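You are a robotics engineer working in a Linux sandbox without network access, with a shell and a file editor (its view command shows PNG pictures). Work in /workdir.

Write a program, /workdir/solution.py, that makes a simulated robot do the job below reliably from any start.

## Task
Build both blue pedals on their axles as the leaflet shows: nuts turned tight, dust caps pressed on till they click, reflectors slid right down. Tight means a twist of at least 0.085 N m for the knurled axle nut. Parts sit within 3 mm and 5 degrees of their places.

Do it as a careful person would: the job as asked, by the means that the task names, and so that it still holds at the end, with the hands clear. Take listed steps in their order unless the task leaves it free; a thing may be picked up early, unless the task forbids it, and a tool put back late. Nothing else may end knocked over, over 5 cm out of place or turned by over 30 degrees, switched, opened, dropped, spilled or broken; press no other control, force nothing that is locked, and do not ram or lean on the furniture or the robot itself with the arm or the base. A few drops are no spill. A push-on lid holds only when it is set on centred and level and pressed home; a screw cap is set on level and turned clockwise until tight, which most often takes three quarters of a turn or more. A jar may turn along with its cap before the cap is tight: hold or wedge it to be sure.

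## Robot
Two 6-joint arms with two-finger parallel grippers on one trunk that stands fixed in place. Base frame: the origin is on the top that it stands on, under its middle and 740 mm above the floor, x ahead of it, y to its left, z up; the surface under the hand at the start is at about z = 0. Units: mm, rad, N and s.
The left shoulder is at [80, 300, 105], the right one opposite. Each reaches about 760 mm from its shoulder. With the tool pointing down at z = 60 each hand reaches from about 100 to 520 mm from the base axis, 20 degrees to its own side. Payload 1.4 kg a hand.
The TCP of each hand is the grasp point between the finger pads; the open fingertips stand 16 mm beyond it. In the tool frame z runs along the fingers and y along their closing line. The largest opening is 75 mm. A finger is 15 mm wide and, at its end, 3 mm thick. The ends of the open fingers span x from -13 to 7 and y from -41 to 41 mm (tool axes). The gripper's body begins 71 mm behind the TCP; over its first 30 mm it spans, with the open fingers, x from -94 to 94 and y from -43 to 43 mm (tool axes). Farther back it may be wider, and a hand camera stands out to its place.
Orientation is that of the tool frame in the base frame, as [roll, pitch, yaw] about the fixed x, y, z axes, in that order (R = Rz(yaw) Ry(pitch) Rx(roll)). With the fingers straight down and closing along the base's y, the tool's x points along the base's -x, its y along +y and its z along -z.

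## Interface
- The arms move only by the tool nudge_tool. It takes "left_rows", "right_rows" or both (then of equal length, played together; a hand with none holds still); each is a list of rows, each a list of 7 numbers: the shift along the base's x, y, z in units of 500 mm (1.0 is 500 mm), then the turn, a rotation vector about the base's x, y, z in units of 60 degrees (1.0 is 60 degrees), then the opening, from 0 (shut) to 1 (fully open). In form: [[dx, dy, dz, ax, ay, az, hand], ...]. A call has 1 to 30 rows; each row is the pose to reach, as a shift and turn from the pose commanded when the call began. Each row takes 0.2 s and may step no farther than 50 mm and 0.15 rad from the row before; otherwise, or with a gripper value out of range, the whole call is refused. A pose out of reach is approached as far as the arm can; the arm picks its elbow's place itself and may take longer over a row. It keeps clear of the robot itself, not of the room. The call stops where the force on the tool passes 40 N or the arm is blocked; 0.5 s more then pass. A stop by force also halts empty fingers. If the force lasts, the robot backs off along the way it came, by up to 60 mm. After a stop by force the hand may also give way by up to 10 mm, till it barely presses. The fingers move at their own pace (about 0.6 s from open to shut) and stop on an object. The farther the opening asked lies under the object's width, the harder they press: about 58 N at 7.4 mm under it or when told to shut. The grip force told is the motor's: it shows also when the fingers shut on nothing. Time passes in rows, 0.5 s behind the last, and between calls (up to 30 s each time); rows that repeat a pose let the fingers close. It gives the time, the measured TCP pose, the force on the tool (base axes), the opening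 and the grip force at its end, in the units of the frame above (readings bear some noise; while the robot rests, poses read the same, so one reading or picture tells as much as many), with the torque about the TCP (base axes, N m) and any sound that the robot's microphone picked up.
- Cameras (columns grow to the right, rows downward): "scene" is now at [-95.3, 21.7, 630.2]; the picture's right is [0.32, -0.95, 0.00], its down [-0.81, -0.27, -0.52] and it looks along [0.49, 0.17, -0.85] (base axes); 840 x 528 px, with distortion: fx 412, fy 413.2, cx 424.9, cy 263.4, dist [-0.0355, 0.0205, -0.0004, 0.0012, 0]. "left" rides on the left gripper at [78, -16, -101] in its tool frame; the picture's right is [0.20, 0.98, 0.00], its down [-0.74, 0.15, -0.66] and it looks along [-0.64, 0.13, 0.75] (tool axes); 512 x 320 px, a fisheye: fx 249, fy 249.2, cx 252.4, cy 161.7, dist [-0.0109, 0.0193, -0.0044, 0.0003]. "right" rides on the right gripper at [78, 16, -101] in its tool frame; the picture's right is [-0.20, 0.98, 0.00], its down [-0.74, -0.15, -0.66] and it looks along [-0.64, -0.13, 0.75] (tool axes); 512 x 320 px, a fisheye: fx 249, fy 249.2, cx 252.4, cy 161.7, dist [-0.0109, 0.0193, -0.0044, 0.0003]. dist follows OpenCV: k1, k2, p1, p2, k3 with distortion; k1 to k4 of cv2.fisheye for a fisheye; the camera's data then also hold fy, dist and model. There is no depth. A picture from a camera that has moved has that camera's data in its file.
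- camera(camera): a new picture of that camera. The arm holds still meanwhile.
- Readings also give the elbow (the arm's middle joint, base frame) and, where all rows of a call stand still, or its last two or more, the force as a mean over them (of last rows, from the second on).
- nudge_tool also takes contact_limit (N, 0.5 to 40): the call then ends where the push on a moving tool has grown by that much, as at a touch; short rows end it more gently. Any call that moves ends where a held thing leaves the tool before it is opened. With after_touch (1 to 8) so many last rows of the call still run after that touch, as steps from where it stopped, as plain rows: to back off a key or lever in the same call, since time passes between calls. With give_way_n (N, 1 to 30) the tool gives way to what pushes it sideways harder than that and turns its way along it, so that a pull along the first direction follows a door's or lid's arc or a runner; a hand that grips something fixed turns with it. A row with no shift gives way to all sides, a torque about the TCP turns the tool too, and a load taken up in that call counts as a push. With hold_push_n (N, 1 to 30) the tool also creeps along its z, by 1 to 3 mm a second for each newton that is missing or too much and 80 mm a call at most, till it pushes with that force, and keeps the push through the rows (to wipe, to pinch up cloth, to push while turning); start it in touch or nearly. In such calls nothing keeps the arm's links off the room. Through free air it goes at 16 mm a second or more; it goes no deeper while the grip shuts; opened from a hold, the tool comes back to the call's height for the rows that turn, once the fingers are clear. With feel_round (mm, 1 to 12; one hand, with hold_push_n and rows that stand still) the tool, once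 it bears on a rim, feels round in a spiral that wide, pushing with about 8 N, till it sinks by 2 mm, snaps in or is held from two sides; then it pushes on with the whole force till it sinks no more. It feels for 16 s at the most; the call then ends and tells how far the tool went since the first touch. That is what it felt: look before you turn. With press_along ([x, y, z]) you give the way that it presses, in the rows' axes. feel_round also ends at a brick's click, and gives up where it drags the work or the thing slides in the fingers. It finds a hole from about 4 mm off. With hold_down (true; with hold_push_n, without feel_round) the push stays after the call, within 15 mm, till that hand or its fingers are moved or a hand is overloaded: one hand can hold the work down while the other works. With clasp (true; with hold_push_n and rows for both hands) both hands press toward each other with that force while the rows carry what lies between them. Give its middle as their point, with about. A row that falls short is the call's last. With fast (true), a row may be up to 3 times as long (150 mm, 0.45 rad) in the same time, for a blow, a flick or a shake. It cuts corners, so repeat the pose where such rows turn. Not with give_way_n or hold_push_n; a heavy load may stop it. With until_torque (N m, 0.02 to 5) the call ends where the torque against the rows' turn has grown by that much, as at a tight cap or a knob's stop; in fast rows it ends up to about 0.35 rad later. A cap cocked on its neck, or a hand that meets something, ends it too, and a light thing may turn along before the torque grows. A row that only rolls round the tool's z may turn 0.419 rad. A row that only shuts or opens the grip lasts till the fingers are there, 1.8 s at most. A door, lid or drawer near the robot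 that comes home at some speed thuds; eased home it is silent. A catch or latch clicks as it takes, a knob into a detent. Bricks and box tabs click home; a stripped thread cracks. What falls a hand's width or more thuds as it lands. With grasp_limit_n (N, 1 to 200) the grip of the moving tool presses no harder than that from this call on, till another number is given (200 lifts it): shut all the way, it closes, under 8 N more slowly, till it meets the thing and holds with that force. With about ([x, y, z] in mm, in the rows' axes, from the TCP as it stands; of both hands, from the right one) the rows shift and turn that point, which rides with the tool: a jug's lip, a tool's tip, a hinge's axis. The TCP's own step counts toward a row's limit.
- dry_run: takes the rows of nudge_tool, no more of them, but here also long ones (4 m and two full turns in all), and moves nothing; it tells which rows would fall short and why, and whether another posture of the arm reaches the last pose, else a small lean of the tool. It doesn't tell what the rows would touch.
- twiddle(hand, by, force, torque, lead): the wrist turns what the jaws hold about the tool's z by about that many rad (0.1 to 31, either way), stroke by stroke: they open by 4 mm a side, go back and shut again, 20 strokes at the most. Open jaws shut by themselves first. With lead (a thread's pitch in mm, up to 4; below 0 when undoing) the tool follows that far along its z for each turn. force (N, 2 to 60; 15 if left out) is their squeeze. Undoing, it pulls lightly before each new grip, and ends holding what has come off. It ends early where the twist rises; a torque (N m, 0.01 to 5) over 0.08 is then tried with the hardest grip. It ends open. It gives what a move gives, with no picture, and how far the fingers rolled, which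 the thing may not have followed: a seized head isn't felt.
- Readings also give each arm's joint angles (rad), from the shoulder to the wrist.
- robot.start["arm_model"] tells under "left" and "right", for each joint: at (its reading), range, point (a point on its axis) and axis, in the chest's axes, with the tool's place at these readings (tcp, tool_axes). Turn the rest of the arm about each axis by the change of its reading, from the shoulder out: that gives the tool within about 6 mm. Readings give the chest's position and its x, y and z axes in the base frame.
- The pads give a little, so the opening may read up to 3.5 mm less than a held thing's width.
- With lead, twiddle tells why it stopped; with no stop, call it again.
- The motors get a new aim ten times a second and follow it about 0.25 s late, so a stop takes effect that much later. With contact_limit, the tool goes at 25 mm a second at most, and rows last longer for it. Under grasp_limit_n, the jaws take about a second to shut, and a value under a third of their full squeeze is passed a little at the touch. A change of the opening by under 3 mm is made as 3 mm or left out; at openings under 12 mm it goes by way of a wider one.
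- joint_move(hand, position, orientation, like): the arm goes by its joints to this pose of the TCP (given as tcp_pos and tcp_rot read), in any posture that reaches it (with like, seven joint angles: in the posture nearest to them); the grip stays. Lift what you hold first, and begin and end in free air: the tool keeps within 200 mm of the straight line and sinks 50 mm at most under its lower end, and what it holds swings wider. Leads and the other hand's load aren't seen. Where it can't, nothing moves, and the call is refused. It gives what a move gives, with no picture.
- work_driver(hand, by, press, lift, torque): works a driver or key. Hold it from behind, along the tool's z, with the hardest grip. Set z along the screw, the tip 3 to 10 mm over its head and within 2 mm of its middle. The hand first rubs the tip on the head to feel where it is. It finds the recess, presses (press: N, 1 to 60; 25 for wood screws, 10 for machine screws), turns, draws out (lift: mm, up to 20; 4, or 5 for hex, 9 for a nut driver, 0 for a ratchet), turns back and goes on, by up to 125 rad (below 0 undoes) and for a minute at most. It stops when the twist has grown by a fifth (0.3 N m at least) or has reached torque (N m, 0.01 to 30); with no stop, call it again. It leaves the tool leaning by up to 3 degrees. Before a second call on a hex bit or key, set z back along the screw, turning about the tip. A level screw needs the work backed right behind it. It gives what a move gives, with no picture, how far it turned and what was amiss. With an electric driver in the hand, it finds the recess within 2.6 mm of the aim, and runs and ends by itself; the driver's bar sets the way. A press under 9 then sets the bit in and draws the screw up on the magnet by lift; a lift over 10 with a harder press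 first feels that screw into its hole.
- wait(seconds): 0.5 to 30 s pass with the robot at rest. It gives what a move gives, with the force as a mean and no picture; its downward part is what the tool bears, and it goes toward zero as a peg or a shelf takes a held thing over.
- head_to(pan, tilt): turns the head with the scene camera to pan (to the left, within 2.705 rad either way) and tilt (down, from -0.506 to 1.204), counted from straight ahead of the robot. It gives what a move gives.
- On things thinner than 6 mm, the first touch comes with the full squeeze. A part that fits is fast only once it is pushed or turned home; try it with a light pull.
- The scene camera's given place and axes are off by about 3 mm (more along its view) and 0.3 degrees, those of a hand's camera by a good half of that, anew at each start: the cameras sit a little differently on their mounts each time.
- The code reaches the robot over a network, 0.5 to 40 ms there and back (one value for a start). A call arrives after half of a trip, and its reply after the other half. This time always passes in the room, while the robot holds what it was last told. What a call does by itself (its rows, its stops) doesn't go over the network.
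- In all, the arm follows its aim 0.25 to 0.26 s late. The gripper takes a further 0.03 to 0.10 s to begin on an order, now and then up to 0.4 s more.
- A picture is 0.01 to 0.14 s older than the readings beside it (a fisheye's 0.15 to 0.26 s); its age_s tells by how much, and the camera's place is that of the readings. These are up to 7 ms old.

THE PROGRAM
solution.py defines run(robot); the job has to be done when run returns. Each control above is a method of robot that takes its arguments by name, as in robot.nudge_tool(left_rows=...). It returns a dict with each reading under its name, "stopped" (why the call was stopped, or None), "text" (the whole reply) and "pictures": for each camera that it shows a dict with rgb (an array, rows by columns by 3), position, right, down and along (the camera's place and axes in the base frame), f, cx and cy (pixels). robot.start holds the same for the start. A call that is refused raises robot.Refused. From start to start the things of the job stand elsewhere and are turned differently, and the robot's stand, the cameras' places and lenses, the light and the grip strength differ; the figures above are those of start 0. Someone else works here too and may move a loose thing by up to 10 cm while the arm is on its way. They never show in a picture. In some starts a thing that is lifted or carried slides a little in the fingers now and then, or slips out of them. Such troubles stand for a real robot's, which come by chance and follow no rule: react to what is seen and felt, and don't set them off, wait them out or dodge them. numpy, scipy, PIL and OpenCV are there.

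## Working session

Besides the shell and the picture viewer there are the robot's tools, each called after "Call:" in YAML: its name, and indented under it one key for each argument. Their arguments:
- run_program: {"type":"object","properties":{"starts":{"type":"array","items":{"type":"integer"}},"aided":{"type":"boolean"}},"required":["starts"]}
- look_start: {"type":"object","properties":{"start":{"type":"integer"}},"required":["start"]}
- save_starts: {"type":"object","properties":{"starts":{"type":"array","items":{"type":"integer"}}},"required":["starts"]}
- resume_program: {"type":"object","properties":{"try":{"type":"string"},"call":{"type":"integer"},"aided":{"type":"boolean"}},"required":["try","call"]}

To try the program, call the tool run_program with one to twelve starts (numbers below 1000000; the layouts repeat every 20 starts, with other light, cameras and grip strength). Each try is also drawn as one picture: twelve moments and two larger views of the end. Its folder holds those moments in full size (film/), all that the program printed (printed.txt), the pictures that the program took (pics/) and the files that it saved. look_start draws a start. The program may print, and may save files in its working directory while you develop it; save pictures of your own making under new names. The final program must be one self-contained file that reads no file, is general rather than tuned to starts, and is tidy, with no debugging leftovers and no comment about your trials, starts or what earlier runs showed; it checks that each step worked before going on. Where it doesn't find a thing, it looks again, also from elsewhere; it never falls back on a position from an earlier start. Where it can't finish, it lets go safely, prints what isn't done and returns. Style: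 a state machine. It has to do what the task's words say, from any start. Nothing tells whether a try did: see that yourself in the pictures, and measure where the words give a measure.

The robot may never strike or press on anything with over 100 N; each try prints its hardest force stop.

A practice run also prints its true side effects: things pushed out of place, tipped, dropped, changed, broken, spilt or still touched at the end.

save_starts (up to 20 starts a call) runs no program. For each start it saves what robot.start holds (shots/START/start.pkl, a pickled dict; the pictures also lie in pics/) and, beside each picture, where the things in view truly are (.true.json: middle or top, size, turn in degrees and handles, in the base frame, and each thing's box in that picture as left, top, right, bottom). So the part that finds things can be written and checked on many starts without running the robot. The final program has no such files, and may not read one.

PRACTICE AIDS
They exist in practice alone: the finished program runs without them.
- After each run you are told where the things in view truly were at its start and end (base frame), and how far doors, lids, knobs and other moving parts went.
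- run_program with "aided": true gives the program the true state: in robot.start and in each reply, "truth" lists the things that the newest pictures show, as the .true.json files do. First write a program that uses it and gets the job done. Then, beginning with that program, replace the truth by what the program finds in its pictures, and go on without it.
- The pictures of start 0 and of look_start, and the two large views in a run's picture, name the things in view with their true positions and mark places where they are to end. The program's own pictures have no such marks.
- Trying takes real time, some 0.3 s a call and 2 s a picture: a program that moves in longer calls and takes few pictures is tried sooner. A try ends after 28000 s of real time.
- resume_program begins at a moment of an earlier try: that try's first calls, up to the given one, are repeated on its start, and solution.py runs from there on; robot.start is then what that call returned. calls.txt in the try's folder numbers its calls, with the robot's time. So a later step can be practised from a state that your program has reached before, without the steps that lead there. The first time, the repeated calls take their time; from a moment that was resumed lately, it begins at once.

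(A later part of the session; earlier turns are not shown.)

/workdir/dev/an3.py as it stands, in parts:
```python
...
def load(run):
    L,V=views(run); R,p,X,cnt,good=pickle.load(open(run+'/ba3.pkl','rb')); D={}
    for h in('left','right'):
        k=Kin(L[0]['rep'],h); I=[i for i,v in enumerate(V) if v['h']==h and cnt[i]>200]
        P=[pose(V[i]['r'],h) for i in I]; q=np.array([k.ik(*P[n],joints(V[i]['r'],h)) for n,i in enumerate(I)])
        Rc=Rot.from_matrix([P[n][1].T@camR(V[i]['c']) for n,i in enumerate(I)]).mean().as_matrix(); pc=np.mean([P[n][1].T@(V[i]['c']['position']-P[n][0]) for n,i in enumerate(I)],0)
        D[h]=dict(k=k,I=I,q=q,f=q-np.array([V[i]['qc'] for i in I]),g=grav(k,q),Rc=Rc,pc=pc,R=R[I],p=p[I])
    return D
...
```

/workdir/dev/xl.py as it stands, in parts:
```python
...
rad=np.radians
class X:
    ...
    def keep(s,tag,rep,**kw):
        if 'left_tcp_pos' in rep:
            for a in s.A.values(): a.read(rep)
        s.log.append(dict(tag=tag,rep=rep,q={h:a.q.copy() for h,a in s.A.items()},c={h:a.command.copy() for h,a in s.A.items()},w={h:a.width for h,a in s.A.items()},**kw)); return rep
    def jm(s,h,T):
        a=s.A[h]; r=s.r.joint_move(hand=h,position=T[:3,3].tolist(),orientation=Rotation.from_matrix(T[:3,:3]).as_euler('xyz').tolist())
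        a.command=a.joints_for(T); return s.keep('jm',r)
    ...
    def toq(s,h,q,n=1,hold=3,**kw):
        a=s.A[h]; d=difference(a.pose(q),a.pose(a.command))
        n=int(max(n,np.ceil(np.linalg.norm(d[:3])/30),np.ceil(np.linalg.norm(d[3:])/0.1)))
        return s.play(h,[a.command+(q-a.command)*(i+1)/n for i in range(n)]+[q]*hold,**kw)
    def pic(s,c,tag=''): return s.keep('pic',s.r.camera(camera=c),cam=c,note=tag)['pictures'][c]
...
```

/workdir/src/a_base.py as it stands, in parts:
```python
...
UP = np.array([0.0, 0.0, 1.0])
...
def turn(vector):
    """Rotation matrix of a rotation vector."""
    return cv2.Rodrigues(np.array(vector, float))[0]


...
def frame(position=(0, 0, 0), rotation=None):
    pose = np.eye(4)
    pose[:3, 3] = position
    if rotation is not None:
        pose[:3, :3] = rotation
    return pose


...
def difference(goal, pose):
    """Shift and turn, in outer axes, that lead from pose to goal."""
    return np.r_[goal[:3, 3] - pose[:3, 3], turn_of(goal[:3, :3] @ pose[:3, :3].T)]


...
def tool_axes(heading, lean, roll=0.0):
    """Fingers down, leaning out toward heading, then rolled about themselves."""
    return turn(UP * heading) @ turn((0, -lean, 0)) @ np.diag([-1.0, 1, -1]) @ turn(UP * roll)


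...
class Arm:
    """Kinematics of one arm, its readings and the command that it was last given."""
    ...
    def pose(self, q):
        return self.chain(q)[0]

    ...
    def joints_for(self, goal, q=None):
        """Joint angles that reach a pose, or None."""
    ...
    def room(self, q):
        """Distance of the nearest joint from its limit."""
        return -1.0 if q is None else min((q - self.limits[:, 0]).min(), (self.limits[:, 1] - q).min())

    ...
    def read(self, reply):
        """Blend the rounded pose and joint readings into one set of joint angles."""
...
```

```bash
cd /workdir; cat > dev/an7.py <<'E'
import pickle,sys
exec(open('src/a_base.py').read())
np.set_printoptions(precision=2, suppress=True, linewidth=200)
L=pickle.load(open(sys.argv[1]+'/log.pkl','rb')); a=Arm(L[0]['rep'],'left')
E=[];Q=[]
for t in sorted({e['tag'] for e in L if e['tag'].startswith('re')}):
    I=[e for e in L if e['tag']==t]
    err=np.array([difference(a.pose(e['q']['left']),a.pose(e['goal'])) for e in I]); err[:,3:]*=1e3
    Rz=turn(UP*np.radians(-36)); err=np.c_[err[:,:3]@Rz,err[:,3:]@Rz]
    print(t,err.mean(0),err.std(0)); E.append(err-err.mean(0)); q=np.array([e['q']['left']-e['goal'] for e in I]); Q.append(q-q.mean(0))
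    if t=='re 0.025 3': print(np.c_[err,[(e['goal']-I[0]['goal'])*1e3 for e in I],[e['rep']['time'] for e in I]])
print(np.corrcoef(np.vstack(E).T)); print(np.corrcoef(np.vstack(Q).T))
E
python3 dev/an7.py runs/007_start0
```

```text
re 0.012 1 [-0.21  0.51 -1.31  1.89  2.24  2.81] [0.71 0.58 1.34 2.   3.1  1.63]
re 0.012 3 [-0.02  0.65 -1.79  0.67  3.39  2.16] [0.33 0.48 1.   2.29 2.05 2.31]
re 0.025 1 [-0.03  0.03 -1.85  1.69  3.94  2.47] [0.61 0.37 0.77 2.09 2.79 1.57]
re 0.025 3 [-0.08  0.62 -0.97  1.31  0.65  2.92] [0.38 0.34 0.86 2.4  3.31 2.16]
[[ -0.2    0.52   0.02   0.19  -1.93   2.17   0.     0.     0.     0.     0.     0.    93.3 ]
 [ -0.19   0.85  -1.79  -1.2    6.87   4.05  -2.28   0.06   2.51  -0.8   -0.65   1.11  96.6 ]
 [  0.79  -0.08  -1.03  -2.12   1.1   -0.35  -5.05  -2.91   0.45  -2.48  -3.76  -0.69  98.8 ]
 [  0.22   1.22  -2.48   0.46   6.33   5.37  -2.     0.57  -2.77   2.25  -0.45   7.16 100.9 ]
 [  0.34   1.1   -0.16   4.7   -3.32   4.67  -1.2   -2.86   3.95   4.41  -2.99   5.33 103.1 ]
 [ -0.67   0.35   0.17   0.23  -5.86   5.12  -0.64  -2.44   3.03   2.23  -4.67   5.45 106.4 ]
 [ -0.11   0.19  -0.32   5.38  -2.15   0.24  -3.39  -5.5   -0.75  -2.79  -3.21   2.73 108.5 ]
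 [ -0.71   0.74  -0.59   1.65   0.63  -1.32  -4.56  -1.56  -2.9    4.09  -1.55   5.9  110.7 ]
 [ -0.1    0.99  -0.95   0.66   0.08   4.37  -0.78  -1.58  -3.56   2.31  -2.47   5.91 112.8 ]
 [  0.14   0.53  -0.65   5.26  -0.12   3.36  -3.69   0.26   4.09  -0.58  -5.65   2.44 116.1 ]
 [  0.01   0.67  -0.62  -0.8    0.43   5.08  -1.93  -2.74   0.82  -2.36  -1.21   1.55 118.3 ]
 [ -0.43   0.62  -2.    -0.48   1.98   4.51  -6.43   0.65   0.63   0.49   0.17  -0.01 120.4 ]
 [ -0.29   0.6   -0.64   0.45   2.7    0.87  -2.38  -3.63  -2.48   2.02  -4.12   1.94 122.6 ]
 [  0.12   0.38  -2.53   3.97   2.38   2.73  -0.4   -4.66   0.21  -3.19  -5.71   6.37 125.9 ]]
[[ 1.    0.03  0.07  0.03 -0.04 -0.11]
 [ 0.03  1.   -0.08 -0.    0.14  0.05]
 [ 0.07 -0.08  1.    0.1  -0.62 -0.07]
 [ 0.03 -0.    0.1   1.   -0.03 -0.02]
 [-0.04  0.14 -0.62 -0.03  1.    0.05]
 [-0.11  0.05 -0.07 -0.02  0.05  1.  ]]
[[ 1.   -0.08 -0.01 -0.    0.74  0.43]
 [-0.08  1.   -0.76  0.69 -0.02 -0.1 ]
 [-0.01 -0.76  1.   -0.92 -0.05  0.1 ]
 [-0.    0.69 -0.92  1.    0.05 -0.07]
 [ 0.74 -0.02 -0.05  0.05  1.    0.36]
 [ 0.43 -0.1   0.1  -0.07  0.36  1.  ]]
```

```bash
cd /workdir; df -h . | tail -1; cat > dev/e5.py <<'E'
def main(robot,x):
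    def polar(h,heading,r,z,lean,roll=0):
        a=x.A[h]; return a.joints_for(frame((a.foot[0]+r*np.cos(rad(heading)),a.foot[1]+r*np.sin(rad(heading)),z),tool_axes(rad(heading),rad(lean),rad(roll))))
    for h,sg in(('left',1),('right',-1)):
        x.jm(h,frame((390,292*sg,165),tool_axes(0,rad(12))))
        x.toq(h,polar(h,0,290,215,18),hold=0); x.toq(h,polar(h,20*sg,270,215,18),hold=0)
    x.keep('head',robot.head_to(pan=0.0,tilt=1.0)); x.keep('w',robot.wait(seconds=0.5)); x.pic('scene')
    for h,sg in(('left',1),('right',-1)):
        for hd,r,z,ln,roll in((-25,290,210,15,-25),(-45,340,200,15,35),(-55,300,205,12,-40),(-25,380,200,22,-55)):
            q=polar(h,hd*sg,r,z,ln,roll*sg); assert x.A[h].room(q)>0.02,(h,hd,q)
            x.toq(h,q); x.pic(h)
        x.toq(h,polar(h,20*sg,270,215,18),hold=0)
E
cat src/a_base.py dev/xl.py dev/e5.py > solution.py; cat > dev/fake.py <<'E'
import pickle,sys,numpy as np
g={}; exec(open('solution.py').read(),g)
class Fake:
    start=pickle.load(open('shots/0/start.pkl','rb'))
    def nudge_tool(s,**k):
        for key in('left_rows','right_rows'):
            if key in k:
                R=np.array([[0]*7]+k[key]); d=np.diff(R,axis=0); assert len(k[key])<=30 and np.linalg.norm(d[:,:3],axis=1).max()*500<50 and np.linalg.norm(d[:,3:6],axis=1).max()*1.047<.15,k
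        return s.start|{'stopped':None}
    def __getattr__(s,n): return lambda **k: s.start|{'stopped':None}
import os; os.chdir('/tmp'); g['run'](Fake()); print('ok')
E
python3 dev/fake.py
```

```text
/dev/vda        252G  1.7G   80G   3% /
ok
```

Call:
run_program:
  starts: [0,1,2,3,4,5,6,7,8,9]

```text
start 0: the program ran to its end; ended at 40 s after 27 calls; force stops 0; side effects: none; picture: runs/008_start0/film.png
truly, at the start (base frame, mm): large red bearing middle [256.0, 127.0, 17.0], turned -90.0 degrees; pedal body middle [165.0, 217.0, 39.0], turned 153.0 degrees; small green bearing middle [256.0, 182.0, 17.0], turned -90.0 degrees; pedal reflector middle [255.0, 71.0, 37.0], turned -90.0 degrees; pedal reflector middle [255.0, 35.0, 37.0], turned -90.0 degrees; large red bearing middle [254.0, -93.0, 17.0], turned -90.0 degrees; pedal body middle [258.0, -205.0, 39.0], turned 177.0 degrees; small green bearing middle [253.0, -148.0, 17.0], turned -90.0 degrees; pedal reflector middle [255.0, -1.0, 37.0], turned -90.0 degrees; pedal reflector middle [254.0, -37.0, 37.0], turned -90.0 degrees; knurled axle nut middle [448.0, 201.0, 6.0], turned 96.0 degrees; pedal dust cap middle [286.0, 262.0, 11.0], turned 53.0 degrees; knurled axle nut middle [427.0, -150.0, 6.0], turned 131.0 degrees; pedal dust cap middle [476.0, -131.0, 11.0], turned 128.0 degrees; arbor spacer middle [425.0, -300.0, 6.0], turned -90.0 degrees; arbor spacer middle [315.0, -400.0, 77.0], turned -90.0 degrees
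truly, at the end (base frame, mm): large red bearing middle [256.0, 127.0, 17.0], turned -90.0 degrees; pedal body middle [165.0, 217.0, 39.0], turned 153.0 degrees; small green bearing middle [256.0, 182.0, 17.0], turned -90.0 degrees; pedal reflector middle [255.0, 71.0, 37.0], turned -90.0 degrees; pedal reflector middle [255.0, 35.0, 37.0], turned -90.0 degrees; large red bearing middle [254.0, -93.0, 17.0], turned -90.0 degrees; pedal body middle [258.0, -205.0, 39.0], turned 177.0 degrees; small green bearing middle [253.0, -148.0, 17.0], turned -90.0 degrees; pedal reflector middle [255.0, -1.0, 37.0], turned -90.0 degrees; pedal reflector middle [254.0, -37.0, 37.0], turned -90.0 degrees; knurled axle nut middle [448.0, 201.0, 6.0], turned 96.0 degrees; pedal dust cap middle [286.0, 262.0, 11.0], turned 53.0 degrees; knurled axle nut middle [427.0, -150.0, 6.0], turned 131.0 degrees; pedal dust cap middle [476.0, -131.0, 11.0], turned 128.0 degrees; arbor spacer middle [315.0, -400.0, 77.0], turned -90.0 degrees; steel wire wheel middle [315.0, -400.0, 65.0], turned -90.0 degrees

start 1: the program ran to its end; ended at 40 s after 27 calls; force stops 0; side effects: none; picture: runs/008_start1/film.png
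truly, at the start (base frame, mm): large red bearing middle [271.0, 241.0, 17.0], turned -84.0 degrees; pedal body middle [163.0, 111.0, 39.0], turned 89.0 degrees; small green bearing middle [265.0, 296.0, 17.0], turned -84.0 degrees; pedal reflector middle [277.0, 185.0, 37.0], turned -84.0 degrees; pedal reflector middle [280.0, 150.0, 37.0], turned -84.0 degrees; large red bearing middle [294.0, 22.0, 17.0], turned -84.0 degrees; pedal body middle [438.0, -101.0, 39.0], turned -144.0 degrees; small green bearing middle [300.0, -32.0, 17.0], turned -84.0 degrees; pedal reflector middle [284.0, 114.0, 37.0], turned -84.0 degrees; pedal reflector middle [288.0, 78.0, 37.0], turned -84.0 degrees; knurled axle nut middle [451.0, 222.0, 6.0], turned -172.0 degrees; pedal dust cap middle [542.0, 293.0, 11.0], turned 55.0 degrees; knurled axle nut middle [312.0, -100.0, 6.0], turned 65.0 degrees; pedal dust cap middle [255.0, -91.0, 11.0], turned 18.0 degrees; arbor spacer middle [425.0, -300.0, 6.0], turned -90.0 degrees; arbor spacer middle [315.0, -400.0, 77.0], turned -90.0 degrees
truly, at the end (base frame, mm): large red bearing middle [271.0, 241.0, 17.0], turned -84.0 degrees; pedal body middle [163.0, 111.0, 39.0], turned 89.0 degrees; small green bearing middle [265.0, 296.0, 17.0], turned -84.0 degrees; pedal reflector middle [277.0, 185.0, 37.0], turned -84.0 degrees; pedal reflector middle [280.0, 150.0, 37.0], turned -84.0 degrees; large red bearing middle [294.0, 22.0, 17.0], turned -84.0 degrees; pedal body middle [438.0, -101.0, 39.0], turned -144.0 degrees; small green bearing middle [300.0, -32.0, 17.0], turned -84.0 degrees; pedal reflector middle [284.0, 114.0, 37.0], turned -84.0 degrees; pedal reflector middle [288.0, 78.0, 37.0], turned -84.0 degrees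; knurled axle nut middle [451.0, 222.0, 6.0], turned -172.0 degrees; pedal dust cap middle [542.0, 293.0, 11.0], turned 55.0 degrees; knurled axle nut middle [312.0, -100.0, 6.0], turned 65.0 degrees; pedal dust cap middle [255.0, -91.0, 11.0], turned 18.0 degrees; arbor spacer middle [315.0, -400.0, 77.0], turned -90.0 degrees; steel wire wheel middle [315.0, -400.0, 65.0], turned -90.0 degrees

start 2: the program ran to its end; ended at 40 s after 27 calls; force stops 0; side effects: none; picture: runs/008_start2/film.png
truly, at the start (base frame, mm): large red bearing middle [220.0, 19.0, 17.0], turned -89.0 degrees; pedal body middle [402.0, 55.0, 39.0], turned -89.0 degrees; small green bearing middle [219.0, 74.0, 17.0], turned -89.0 degrees; pedal reflector middle [220.0, -37.0, 37.0], turned -89.0 degrees; pedal reflector middle [221.0, -73.0, 37.0], turned -89.0 degrees; large red bearing middle [222.0, -201.0, 17.0], turned -89.0 degrees; pedal body middle [275.0, -112.0, 39.0], turned -89.0 degrees; small green bearing middle [222.0, -256.0, 17.0], turned -89.0 degrees; pedal reflector middle [221.0, -109.0, 37.0], turned -89.0 degrees; pedal reflector middle [221.0, -145.0, 37.0], turned -89.0 degrees; knurled axle nut middle [401.0, 133.0, 6.0], turned -113.0 degrees; pedal dust cap middle [218.0, 201.0, 11.0], turned -8.0 degrees; knurled axle nut middle [402.0, -73.0, 6.0], turned 93.0 degrees; pedal dust cap middle [426.0, -179.0, 11.0], turned 125.0 degrees; arbor spacer middle [375.0, -400.0, 6.0], turned -90.0 degrees; folded grey shorts middle [306.0, 410.0, 24.0], turned -89.0 degrees
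truly, at the end (base frame, mm): large red bearing middle [220.0, 19.0, 17.0], turned -89.0 degrees; pedal body middle [402.0, 55.0, 39.0], turned -89.0 degrees; small green bearing middle [219.0, 74.0, 17.0], turned -89.0 degrees; pedal reflector middle [220.0, -37.0, 37.0], turned -89.0 degrees; pedal reflector middle [221.0, -73.0, 37.0], turned -89.0 degrees; large red bearing middle [222.0, -201.0, 17.0], turned -89.0 degrees; pedal body middle [275.0, -112.0, 39.0], turned -89.0 degrees; small green bearing middle [222.0, -256.0, 17.0], turned -89.0 degrees; pedal reflector middle [221.0, -109.0, 37.0], turned -89.0 degrees; pedal reflector middle [221.0, -145.0, 37.0], turned -89.0 degrees; knurled axle nut middle [401.0, 133.0, 6.0], turned -113.0 degrees; pedal dust cap middle [218.0, 201.0, 11.0], turned -8.0 degrees; knurled axle nut middle [402.0, -73.0, 6.0], turned 93.0 degrees; pedal dust cap middle [426.0, -179.0, 11.0], turned 125.0 degrees; arbor spacer middle [265.0, -500.0, 77.0], turned -90.0 degrees; folded grey shorts middle [306.0, 410.0, 24.0], turned -89.0 degrees

start 3: the program ran to its end; ended at 39 s after 27 calls; force stops 0; side effects: none; picture: runs/008_start3/film.png
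truly, at the start (base frame, mm): large red bearing middle [238.0, 171.0, 17.0], turned -96.0 degrees; pedal body middle [417.0, 227.0, 39.0], turned 175.0 degrees; small green bearing middle [243.0, 226.0, 17.0], turned -96.0 degrees; pedal reflector middle [232.0, 116.0, 37.0], turned -96.0 degrees; pedal reflector middle [228.0, 80.0, 37.0], turned -96.0 degrees; large red bearing middle [215.0, -48.0, 17.0], turned -96.0 degrees; pedal body middle [394.0, -179.0, 39.0], turned -5.0 degrees; small green bearing middle [209.0, -102.0, 17.0], turned -96.0 degrees; pedal reflector middle [224.0, 44.0, 37.0], turned -96.0 degrees; pedal reflector middle [221.0, 8.0, 37.0], turned -96.0 degrees; knurled axle nut middle [317.0, 46.0, 6.0], turned -163.0 degrees; pedal dust cap middle [318.0, 266.0, 11.0], turned 82.0 degrees; knurled axle nut middle [443.0, -134.0, 6.0], turned 12.0 degrees; pedal dust cap middle [278.0, -174.0, 11.0], turned -47.0 degrees; arbor spacer middle [425.0, -300.0, 6.0], turned -90.0 degrees; arbor spacer middle [315.0, -400.0, 77.0], turned -90.0 degrees
truly, at the end (base frame, mm): large red bearing middle [238.0, 171.0, 17.0], turned -96.0 degrees; pedal body middle [417.0, 227.0, 39.0], turned 175.0 degrees; small green bearing middle [243.0, 226.0, 17.0], turned -96.0 degrees; pedal reflector middle [232.0, 116.0, 37.0], turned -96.0 degrees; pedal reflector middle [228.0, 80.0, 37.0], turned -96.0 degrees; large red bearing middle [215.0, -48.0, 17.0], turned -96.0 degrees; pedal body middle [394.0, -179.0, 39.0], turned -5.0 degrees; small green bearing middle [209.0, -102.0, 17.0], turned -96.0 degrees; pedal reflector middle [224.0, 44.0, 37.0], turned -96.0 degrees; pedal reflector middle [221.0, 8.0, 37.0], turned -96.0 degrees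; knurled axle nut middle [317.0, 46.0, 6.0], turned -163.0 degrees; pedal dust cap middle [318.0, 266.0, 11.0], turned 82.0 degrees; knurled axle nut middle [443.0, -134.0, 6.0], turned 12.0 degrees; pedal dust cap middle [278.0, -174.0, 11.0], turned -47.0 degrees; arbor spacer middle [315.0, -400.0, 77.0], turned -90.0 degrees; steel wire wheel middle [315.0, -400.0, 65.0], turned -90.0 degrees

start 4: the program ran to its end; ended at 39 s after 27 calls; force stops 0; side effects: none; picture: runs/008_start4/film.png
truly, at the start (base frame, mm): large red bearing middle [262.0, 185.0, 17.0], turned -94.0 degrees; pedal body middle [459.0, 126.0, 39.0], turned -91.0 degrees; small green bearing middle [266.0, 240.0, 17.0], turned -94.0 degrees; pedal reflector middle [258.0, 129.0, 37.0], turned -94.0 degrees; pedal reflector middle [255.0, 93.0, 37.0], turned -94.0 degrees; large red bearing middle [246.0, -35.0, 17.0], turned -94.0 degrees; pedal body middle [310.0, -183.0, 39.0], turned 77.0 degrees; small green bearing middle [242.0, -89.0, 17.0], turned -94.0 degrees; pedal reflector middle [253.0, 57.0, 37.0], turned -94.0 degrees; pedal reflector middle [250.0, 21.0, 37.0], turned -94.0 degrees; knurled axle nut middle [315.0, 5.0, 6.0], turned -155.0 degrees; pedal dust cap middle [444.0, 216.0, 11.0], turned 120.0 degrees; knurled axle nut middle [427.0, -99.0, 6.0], turned -74.0 degrees; pedal dust cap middle [402.0, -182.0, 11.0], turned -11.0 degrees; arbor spacer middle [425.0, -300.0, 6.0], turned -90.0 degrees; arbor spacer middle [315.0, -400.0, 77.0], turned -90.0 degrees
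truly, at the end (base frame, mm): large red bearing middle [262.0, 185.0, 17.0], turned -94.0 degrees; pedal body middle [459.0, 126.0, 39.0], turned -91.0 degrees; small green bearing middle [266.0, 240.0, 17.0], turned -94.0 degrees; pedal reflector middle [258.0, 129.0, 37.0], turned -94.0 degrees; pedal reflector middle [255.0, 93.0, 37.0], turned -94.0 degrees; large red bearing middle [246.0, -35.0, 17.0], turned -94.0 degrees; pedal body middle [310.0, -183.0, 39.0], turned 77.0 degrees; small green bearing middle [242.0, -89.0, 17.0], turned -94.0 degrees; pedal reflector middle [253.0, 57.0, 37.0], turned -94.0 degrees; pedal reflector middle [250.0, 21.0, 37.0], turned -94.0 degrees; knurled axle nut middle [315.0, 5.0, 6.0], turned -155.0 degrees; pedal dust cap middle [444.0, 216.0, 11.0], turned 120.0 degrees; knurled axle nut middle [427.0, -99.0, 6.0], turned -74.0 degrees; pedal dust cap middle [402.0, -182.0, 11.0], turned -11.0 degrees; arbor spacer middle [315.0, -400.0, 77.0], turned -90.0 degrees; steel wire wheel middle [315.0, -400.0, 65.0], turned -90.0 degrees

start 5: the program ran to its end; ended at 40 s after 27 calls; force stops 0; side effects: none; picture: runs/008_start5/film.png
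truly, at the start (base frame, mm): large red bearing middle [230.0, 217.0, 17.0], turned -93.0 degrees; pedal body middle [468.0, 91.0, 39.0], turned -155.0 degrees; small green bearing middle [233.0, 272.0, 17.0], turned -93.0 degrees; pedal reflector middle [228.0, 161.0, 37.0], turned -93.0 degrees; pedal reflector middle [226.0, 125.0, 37.0], turned -93.0 degrees; large red bearing middle [219.0, -2.0, 17.0], turned -93.0 degrees; pedal body middle [406.0, -166.0, 39.0], turned -52.0 degrees; small green bearing middle [216.0, -57.0, 17.0], turned -93.0 degrees; pedal reflector middle [224.0, 89.0, 37.0], turned -93.0 degrees; pedal reflector middle [222.0, 53.0, 37.0], turned -93.0 degrees; knurled axle nut middle [440.0, 251.0, 6.0], turned -178.0 degrees; pedal dust cap middle [305.0, 193.0, 11.0], turned -166.0 degrees; knurled axle nut middle [426.0, -65.0, 6.0], turned -126.0 degrees; pedal dust cap middle [289.0, -80.0, 11.0], turned -128.0 degrees; arbor spacer middle [315.0, -350.0, 77.0], turned -90.0 degrees; steel wire wheel middle [315.0, -350.0, 65.0], turned -90.0 degrees
truly, at the end (base frame, mm): large red bearing middle [230.0, 217.0, 17.0], turned -93.0 degrees; pedal body middle [468.0, 91.0, 39.0], turned -155.0 degrees; small green bearing middle [233.0, 272.0, 17.0], turned -93.0 degrees; pedal reflector middle [228.0, 161.0, 37.0], turned -93.0 degrees; pedal reflector middle [226.0, 125.0, 37.0], turned -93.0 degrees; large red bearing middle [219.0, -2.0, 17.0], turned -93.0 degrees; pedal body middle [406.0, -166.0, 39.0], turned -52.0 degrees; small green bearing middle [216.0, -57.0, 17.0], turned -93.0 degrees; pedal reflector middle [224.0, 89.0, 37.0], turned -93.0 degrees; pedal reflector middle [222.0, 53.0, 37.0], turned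 -93.0 degrees; knurled axle nut middle [440.0, 251.0, 6.0], turned -178.0 degrees; pedal dust cap middle [305.0, 193.0, 11.0], turned -166.0 degrees; knurled axle nut middle [426.0, -65.0, 6.0], turned -126.0 degrees; pedal dust cap middle [289.0, -80.0, 11.0], turned -128.0 degrees; arbor spacer middle [315.0, -350.0, 77.0], turned -90.0 degrees; steel wire wheel middle [315.0, -350.0, 65.0], turned -90.0 degrees

start 6: the program ran to its end; ended at 40 s after 27 calls; force stops 0; side effects: none; picture: runs/008_start6/film.png
truly, at the start (base frame, mm): large red bearing middle [228.0, 97.0, 17.0], turned -87.0 degrees; pedal body middle [428.0, 277.0, 39.0], turned 56.0 degrees; small green bearing middle [226.0, 152.0, 17.0], turned -87.0 degrees; pedal reflector middle [231.0, 42.0, 37.0], turned -87.0 degrees; pedal reflector middle [233.0, 6.0, 37.0], turned -87.0 degrees; large red bearing middle [240.0, -122.0, 17.0], turned -87.0 degrees; pedal body middle [453.0, -119.0, 39.0], turned -66.0 degrees; small green bearing middle [242.0, -177.0, 17.0], turned -87.0 degrees; pedal reflector middle [235.0, -30.0, 37.0], turned -87.0 degrees; pedal reflector middle [237.0, -66.0, 37.0], turned -87.0 degrees; knurled axle nut middle [303.0, 172.0, 6.0], turned 70.0 degrees; pedal dust cap middle [271.0, 229.0, 11.0], turned 82.0 degrees; knurled axle nut middle [296.0, -125.0, 6.0], turned 122.0 degrees; pedal dust cap middle [371.0, -184.0, 11.0], turned -100.0 degrees; arbor spacer middle [425.0, -300.0, 6.0], turned -90.0 degrees; arbor spacer middle [315.0, -400.0, 77.0], turned -90.0 degrees
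truly, at the end (base frame, mm): large red bearing middle [228.0, 97.0, 17.0], turned -87.0 degrees; pedal body middle [428.0, 277.0, 39.0], turned 56.0 degrees; small green bearing middle [226.0, 152.0, 17.0], turned -87.0 degrees; pedal reflector middle [231.0, 42.0, 37.0], turned -87.0 degrees; pedal reflector middle [233.0, 6.0, 37.0], turned -87.0 degrees; large red bearing middle [240.0, -122.0, 17.0], turned -87.0 degrees; pedal body middle [453.0, -119.0, 39.0], turned -66.0 degrees; small green bearing middle [242.0, -177.0, 17.0], turned -87.0 degrees; pedal reflector middle [235.0, -30.0, 37.0], turned -87.0 degrees; pedal reflector middle [237.0, -66.0, 37.0], turned -87.0 degrees; knurled axle nut middle [303.0, 172.0, 6.0], turned 70.0 degrees; pedal dust cap middle [271.0, 229.0, 11.0], turned 82.0 degrees; knurled axle nut middle [296.0, -125.0, 6.0], turned 122.0 degrees; pedal dust cap middle [371.0, -184.0, 11.0], turned -100.0 degrees; arbor spacer middle [315.0, -400.0, 77.0], turned -90.0 degrees; steel wire wheel middle [315.0, -400.0, 65.0], turned -90.0 degrees

start 7: the program ran to its end; ended at 39 s after 27 calls; force stops 0; side effects: none; picture: runs/008_start7/film.png
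truly, at the start (base frame, mm): large red bearing middle [260.0, 165.0, 17.0], turned -92.0 degrees; pedal body middle [297.0, 309.0, 39.0], turned 172.0 degrees; small green bearing middle [263.0, 220.0, 17.0], turned -92.0 degrees; pedal reflector middle [258.0, 109.0, 37.0], turned -92.0 degrees; pedal reflector middle [256.0, 73.0, 37.0], turned -92.0 degrees; large red bearing middle [251.0, -55.0, 17.0], turned -92.0 degrees; pedal body middle [126.0, -37.0, 39.0], turned 31.0 degrees; small green bearing middle [248.0, -110.0, 17.0], turned -92.0 degrees; pedal reflector middle [255.0, 37.0, 37.0], turned -92.0 degrees; pedal reflector middle [253.0, 1.0, 37.0], turned -92.0 degrees; knurled axle nut middle [418.0, 235.0, 6.0], turned -111.0 degrees; pedal dust cap middle [432.0, 278.0, 11.0], turned 13.0 degrees; knurled axle nut middle [390.0, -173.0, 6.0], turned -178.0 degrees; pedal dust cap middle [346.0, -248.0, 11.0], turned -48.0 degrees; arbor spacer middle [425.0, -300.0, 6.0], turned -90.0 degrees; arbor spacer middle [315.0, -400.0, 77.0], turned -90.0 degrees
truly, at the end (base frame, mm): large red bearing middle [260.0, 165.0, 17.0], turned -92.0 degrees; pedal body middle [297.0, 309.0, 39.0], turned 172.0 degrees; small green bearing middle [263.0, 220.0, 17.0], turned -92.0 degrees; pedal reflector middle [258.0, 109.0, 37.0], turned -92.0 degrees; pedal reflector middle [256.0, 73.0, 37.0], turned -92.0 degrees; large red bearing middle [251.0, -55.0, 17.0], turned -92.0 degrees; pedal body middle [126.0, -37.0, 39.0], turned 31.0 degrees; small green bearing middle [248.0, -110.0, 17.0], turned -92.0 degrees; pedal reflector middle [255.0, 37.0, 37.0], turned -92.0 degrees; pedal reflector middle [253.0, 1.0, 37.0], turned -92.0 degrees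; knurled axle nut middle [418.0, 235.0, 6.0], turned -111.0 degrees; pedal dust cap middle [432.0, 278.0, 11.0], turned 13.0 degrees; knurled axle nut middle [390.0, -173.0, 6.0], turned -178.0 degrees; pedal dust cap middle [346.0, -248.0, 11.0], turned -48.0 degrees; arbor spacer middle [315.0, -400.0, 77.0], turned -90.0 degrees; steel wire wheel middle [315.0, -400.0, 65.0], turned -90.0 degrees

start 8: the program ran to its end; ended at 40 s after 27 calls; force stops 0; side effects: none; picture: runs/008_start8/film.png
truly, at the start (base frame, mm): large red bearing middle [243.0, 135.0, 17.0], turned -94.0 degrees; pedal body middle [414.0, 300.0, 39.0], turned -17.0 degrees; small green bearing middle [247.0, 190.0, 17.0], turned -94.0 degrees; pedal reflector middle [238.0, 80.0, 37.0], turned -94.0 degrees; pedal reflector middle [236.0, 44.0, 37.0], turned -94.0 degrees; large red bearing middle [226.0, -84.0, 17.0], turned -94.0 degrees; pedal body middle [476.0, -3.0, 39.0], turned 76.0 degrees; small green bearing middle [221.0, -139.0, 17.0], turned -94.0 degrees; pedal reflector middle [233.0, 8.0, 37.0], turned -94.0 degrees; pedal reflector middle [230.0, -28.0, 37.0], turned -94.0 degrees; knurled axle nut middle [310.0, 168.0, 6.0], turned 152.0 degrees; pedal dust cap middle [224.0, 258.0, 11.0], turned -106.0 degrees; knurled axle nut middle [334.0, -105.0, 6.0], turned 29.0 degrees; pedal dust cap middle [385.0, -162.0, 11.0], turned 117.0 degrees; arbor spacer middle [425.0, -300.0, 6.0], turned -90.0 degrees; arbor spacer middle [315.0, -400.0, 77.0], turned -90.0 degrees
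truly, at the end (base frame, mm): large red bearing middle [243.0, 135.0, 17.0], turned -94.0 degrees; pedal body middle [414.0, 300.0, 39.0], turned -17.0 degrees; small green bearing middle [247.0, 190.0, 17.0], turned -94.0 degrees; pedal reflector middle [238.0, 80.0, 37.0], turned -94.0 degrees; pedal reflector middle [236.0, 44.0, 37.0], turned -94.0 degrees; large red bearing middle [226.0, -84.0, 17.0], turned -94.0 degrees; pedal body middle [476.0, -3.0, 39.0], turned 76.0 degrees; small green bearing middle [221.0, -139.0, 17.0], turned -94.0 degrees; pedal reflector middle [233.0, 8.0, 37.0], turned -94.0 degrees; pedal reflector middle [230.0, -28.0, 37.0], turned -94.0 degrees; knurled axle nut middle [310.0, 168.0, 6.0], turned 152.0 degrees; pedal dust cap middle [224.0, 258.0, 11.0], turned -106.0 degrees; knurled axle nut middle [334.0, -105.0, 6.0], turned 29.0 degrees; pedal dust cap middle [385.0, -162.0, 11.0], turned 117.0 degrees; arbor spacer middle [315.0, -400.0, 77.0], turned -90.0 degrees; steel wire wheel middle [315.0, -400.0, 65.0], turned -90.0 degrees

start 9: the program ran to its end; ended at 40 s after 27 calls; force stops 0; side effects: none; picture: runs/008_start9/film.png
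truly, at the start (base frame, mm): large red bearing middle [204.0, 181.0, 17.0], turned -92.0 degrees; pedal body middle [418.0, 260.0, 39.0], turned -46.0 degrees; small green bearing middle [205.0, 236.0, 17.0], turned -92.0 degrees; pedal reflector middle [202.0, 125.0, 37.0], turned -92.0 degrees; pedal reflector middle [201.0, 89.0, 37.0], turned -92.0 degrees; large red bearing middle [196.0, -39.0, 17.0], turned -92.0 degrees; pedal body middle [402.0, -138.0, 39.0], turned 177.0 degrees; small green bearing middle [195.0, -94.0, 17.0], turned -92.0 degrees; pedal reflector middle [199.0, 53.0, 37.0], turned -92.0 degrees; pedal reflector middle [198.0, 17.0, 37.0], turned -92.0 degrees; knurled axle nut middle [270.0, 233.0, 6.0], turned 134.0 degrees; pedal dust cap middle [376.0, 358.0, 11.0], turned 71.0 degrees; knurled axle nut middle [303.0, -58.0, 6.0], turned -6.0 degrees; pedal dust cap middle [317.0, -157.0, 11.0], turned 69.0 degrees; stripping disc middle [375.0, -330.0, 7.0], turned -90.0 degrees; arbor spacer middle [375.0, -250.0, 6.0], turned -90.0 degrees
truly, at the end (base frame, mm): large red bearing middle [204.0, 181.0, 17.0], turned -92.0 degrees; pedal body middle [418.0, 260.0, 39.0], turned -46.0 degrees; small green bearing middle [205.0, 236.0, 17.0], turned -92.0 degrees; pedal reflector middle [202.0, 125.0, 37.0], turned -92.0 degrees; pedal reflector middle [201.0, 89.0, 37.0], turned -92.0 degrees; large red bearing middle [196.0, -39.0, 17.0], turned -92.0 degrees; pedal body middle [402.0, -138.0, 39.0], turned 177.0 degrees; small green bearing middle [195.0, -94.0, 17.0], turned -92.0 degrees; pedal reflector middle [199.0, 53.0, 37.0], turned -92.0 degrees; pedal reflector middle [198.0, 17.0, 37.0], turned -92.0 degrees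; knurled axle nut middle [270.0, 233.0, 6.0], turned 134.0 degrees; pedal dust cap middle [376.0, 358.0, 11.0], turned 71.0 degrees; knurled axle nut middle [303.0, -58.0, 6.0], turned -6.0 degrees; pedal dust cap middle [317.0, -157.0, 11.0], turned 69.0 degrees; arbor spacer middle [265.0, -350.0, 77.0], turned -90.0 degrees; steel wire wheel middle [265.0, -350.0, 65.0], turned -90.0 degrees
```

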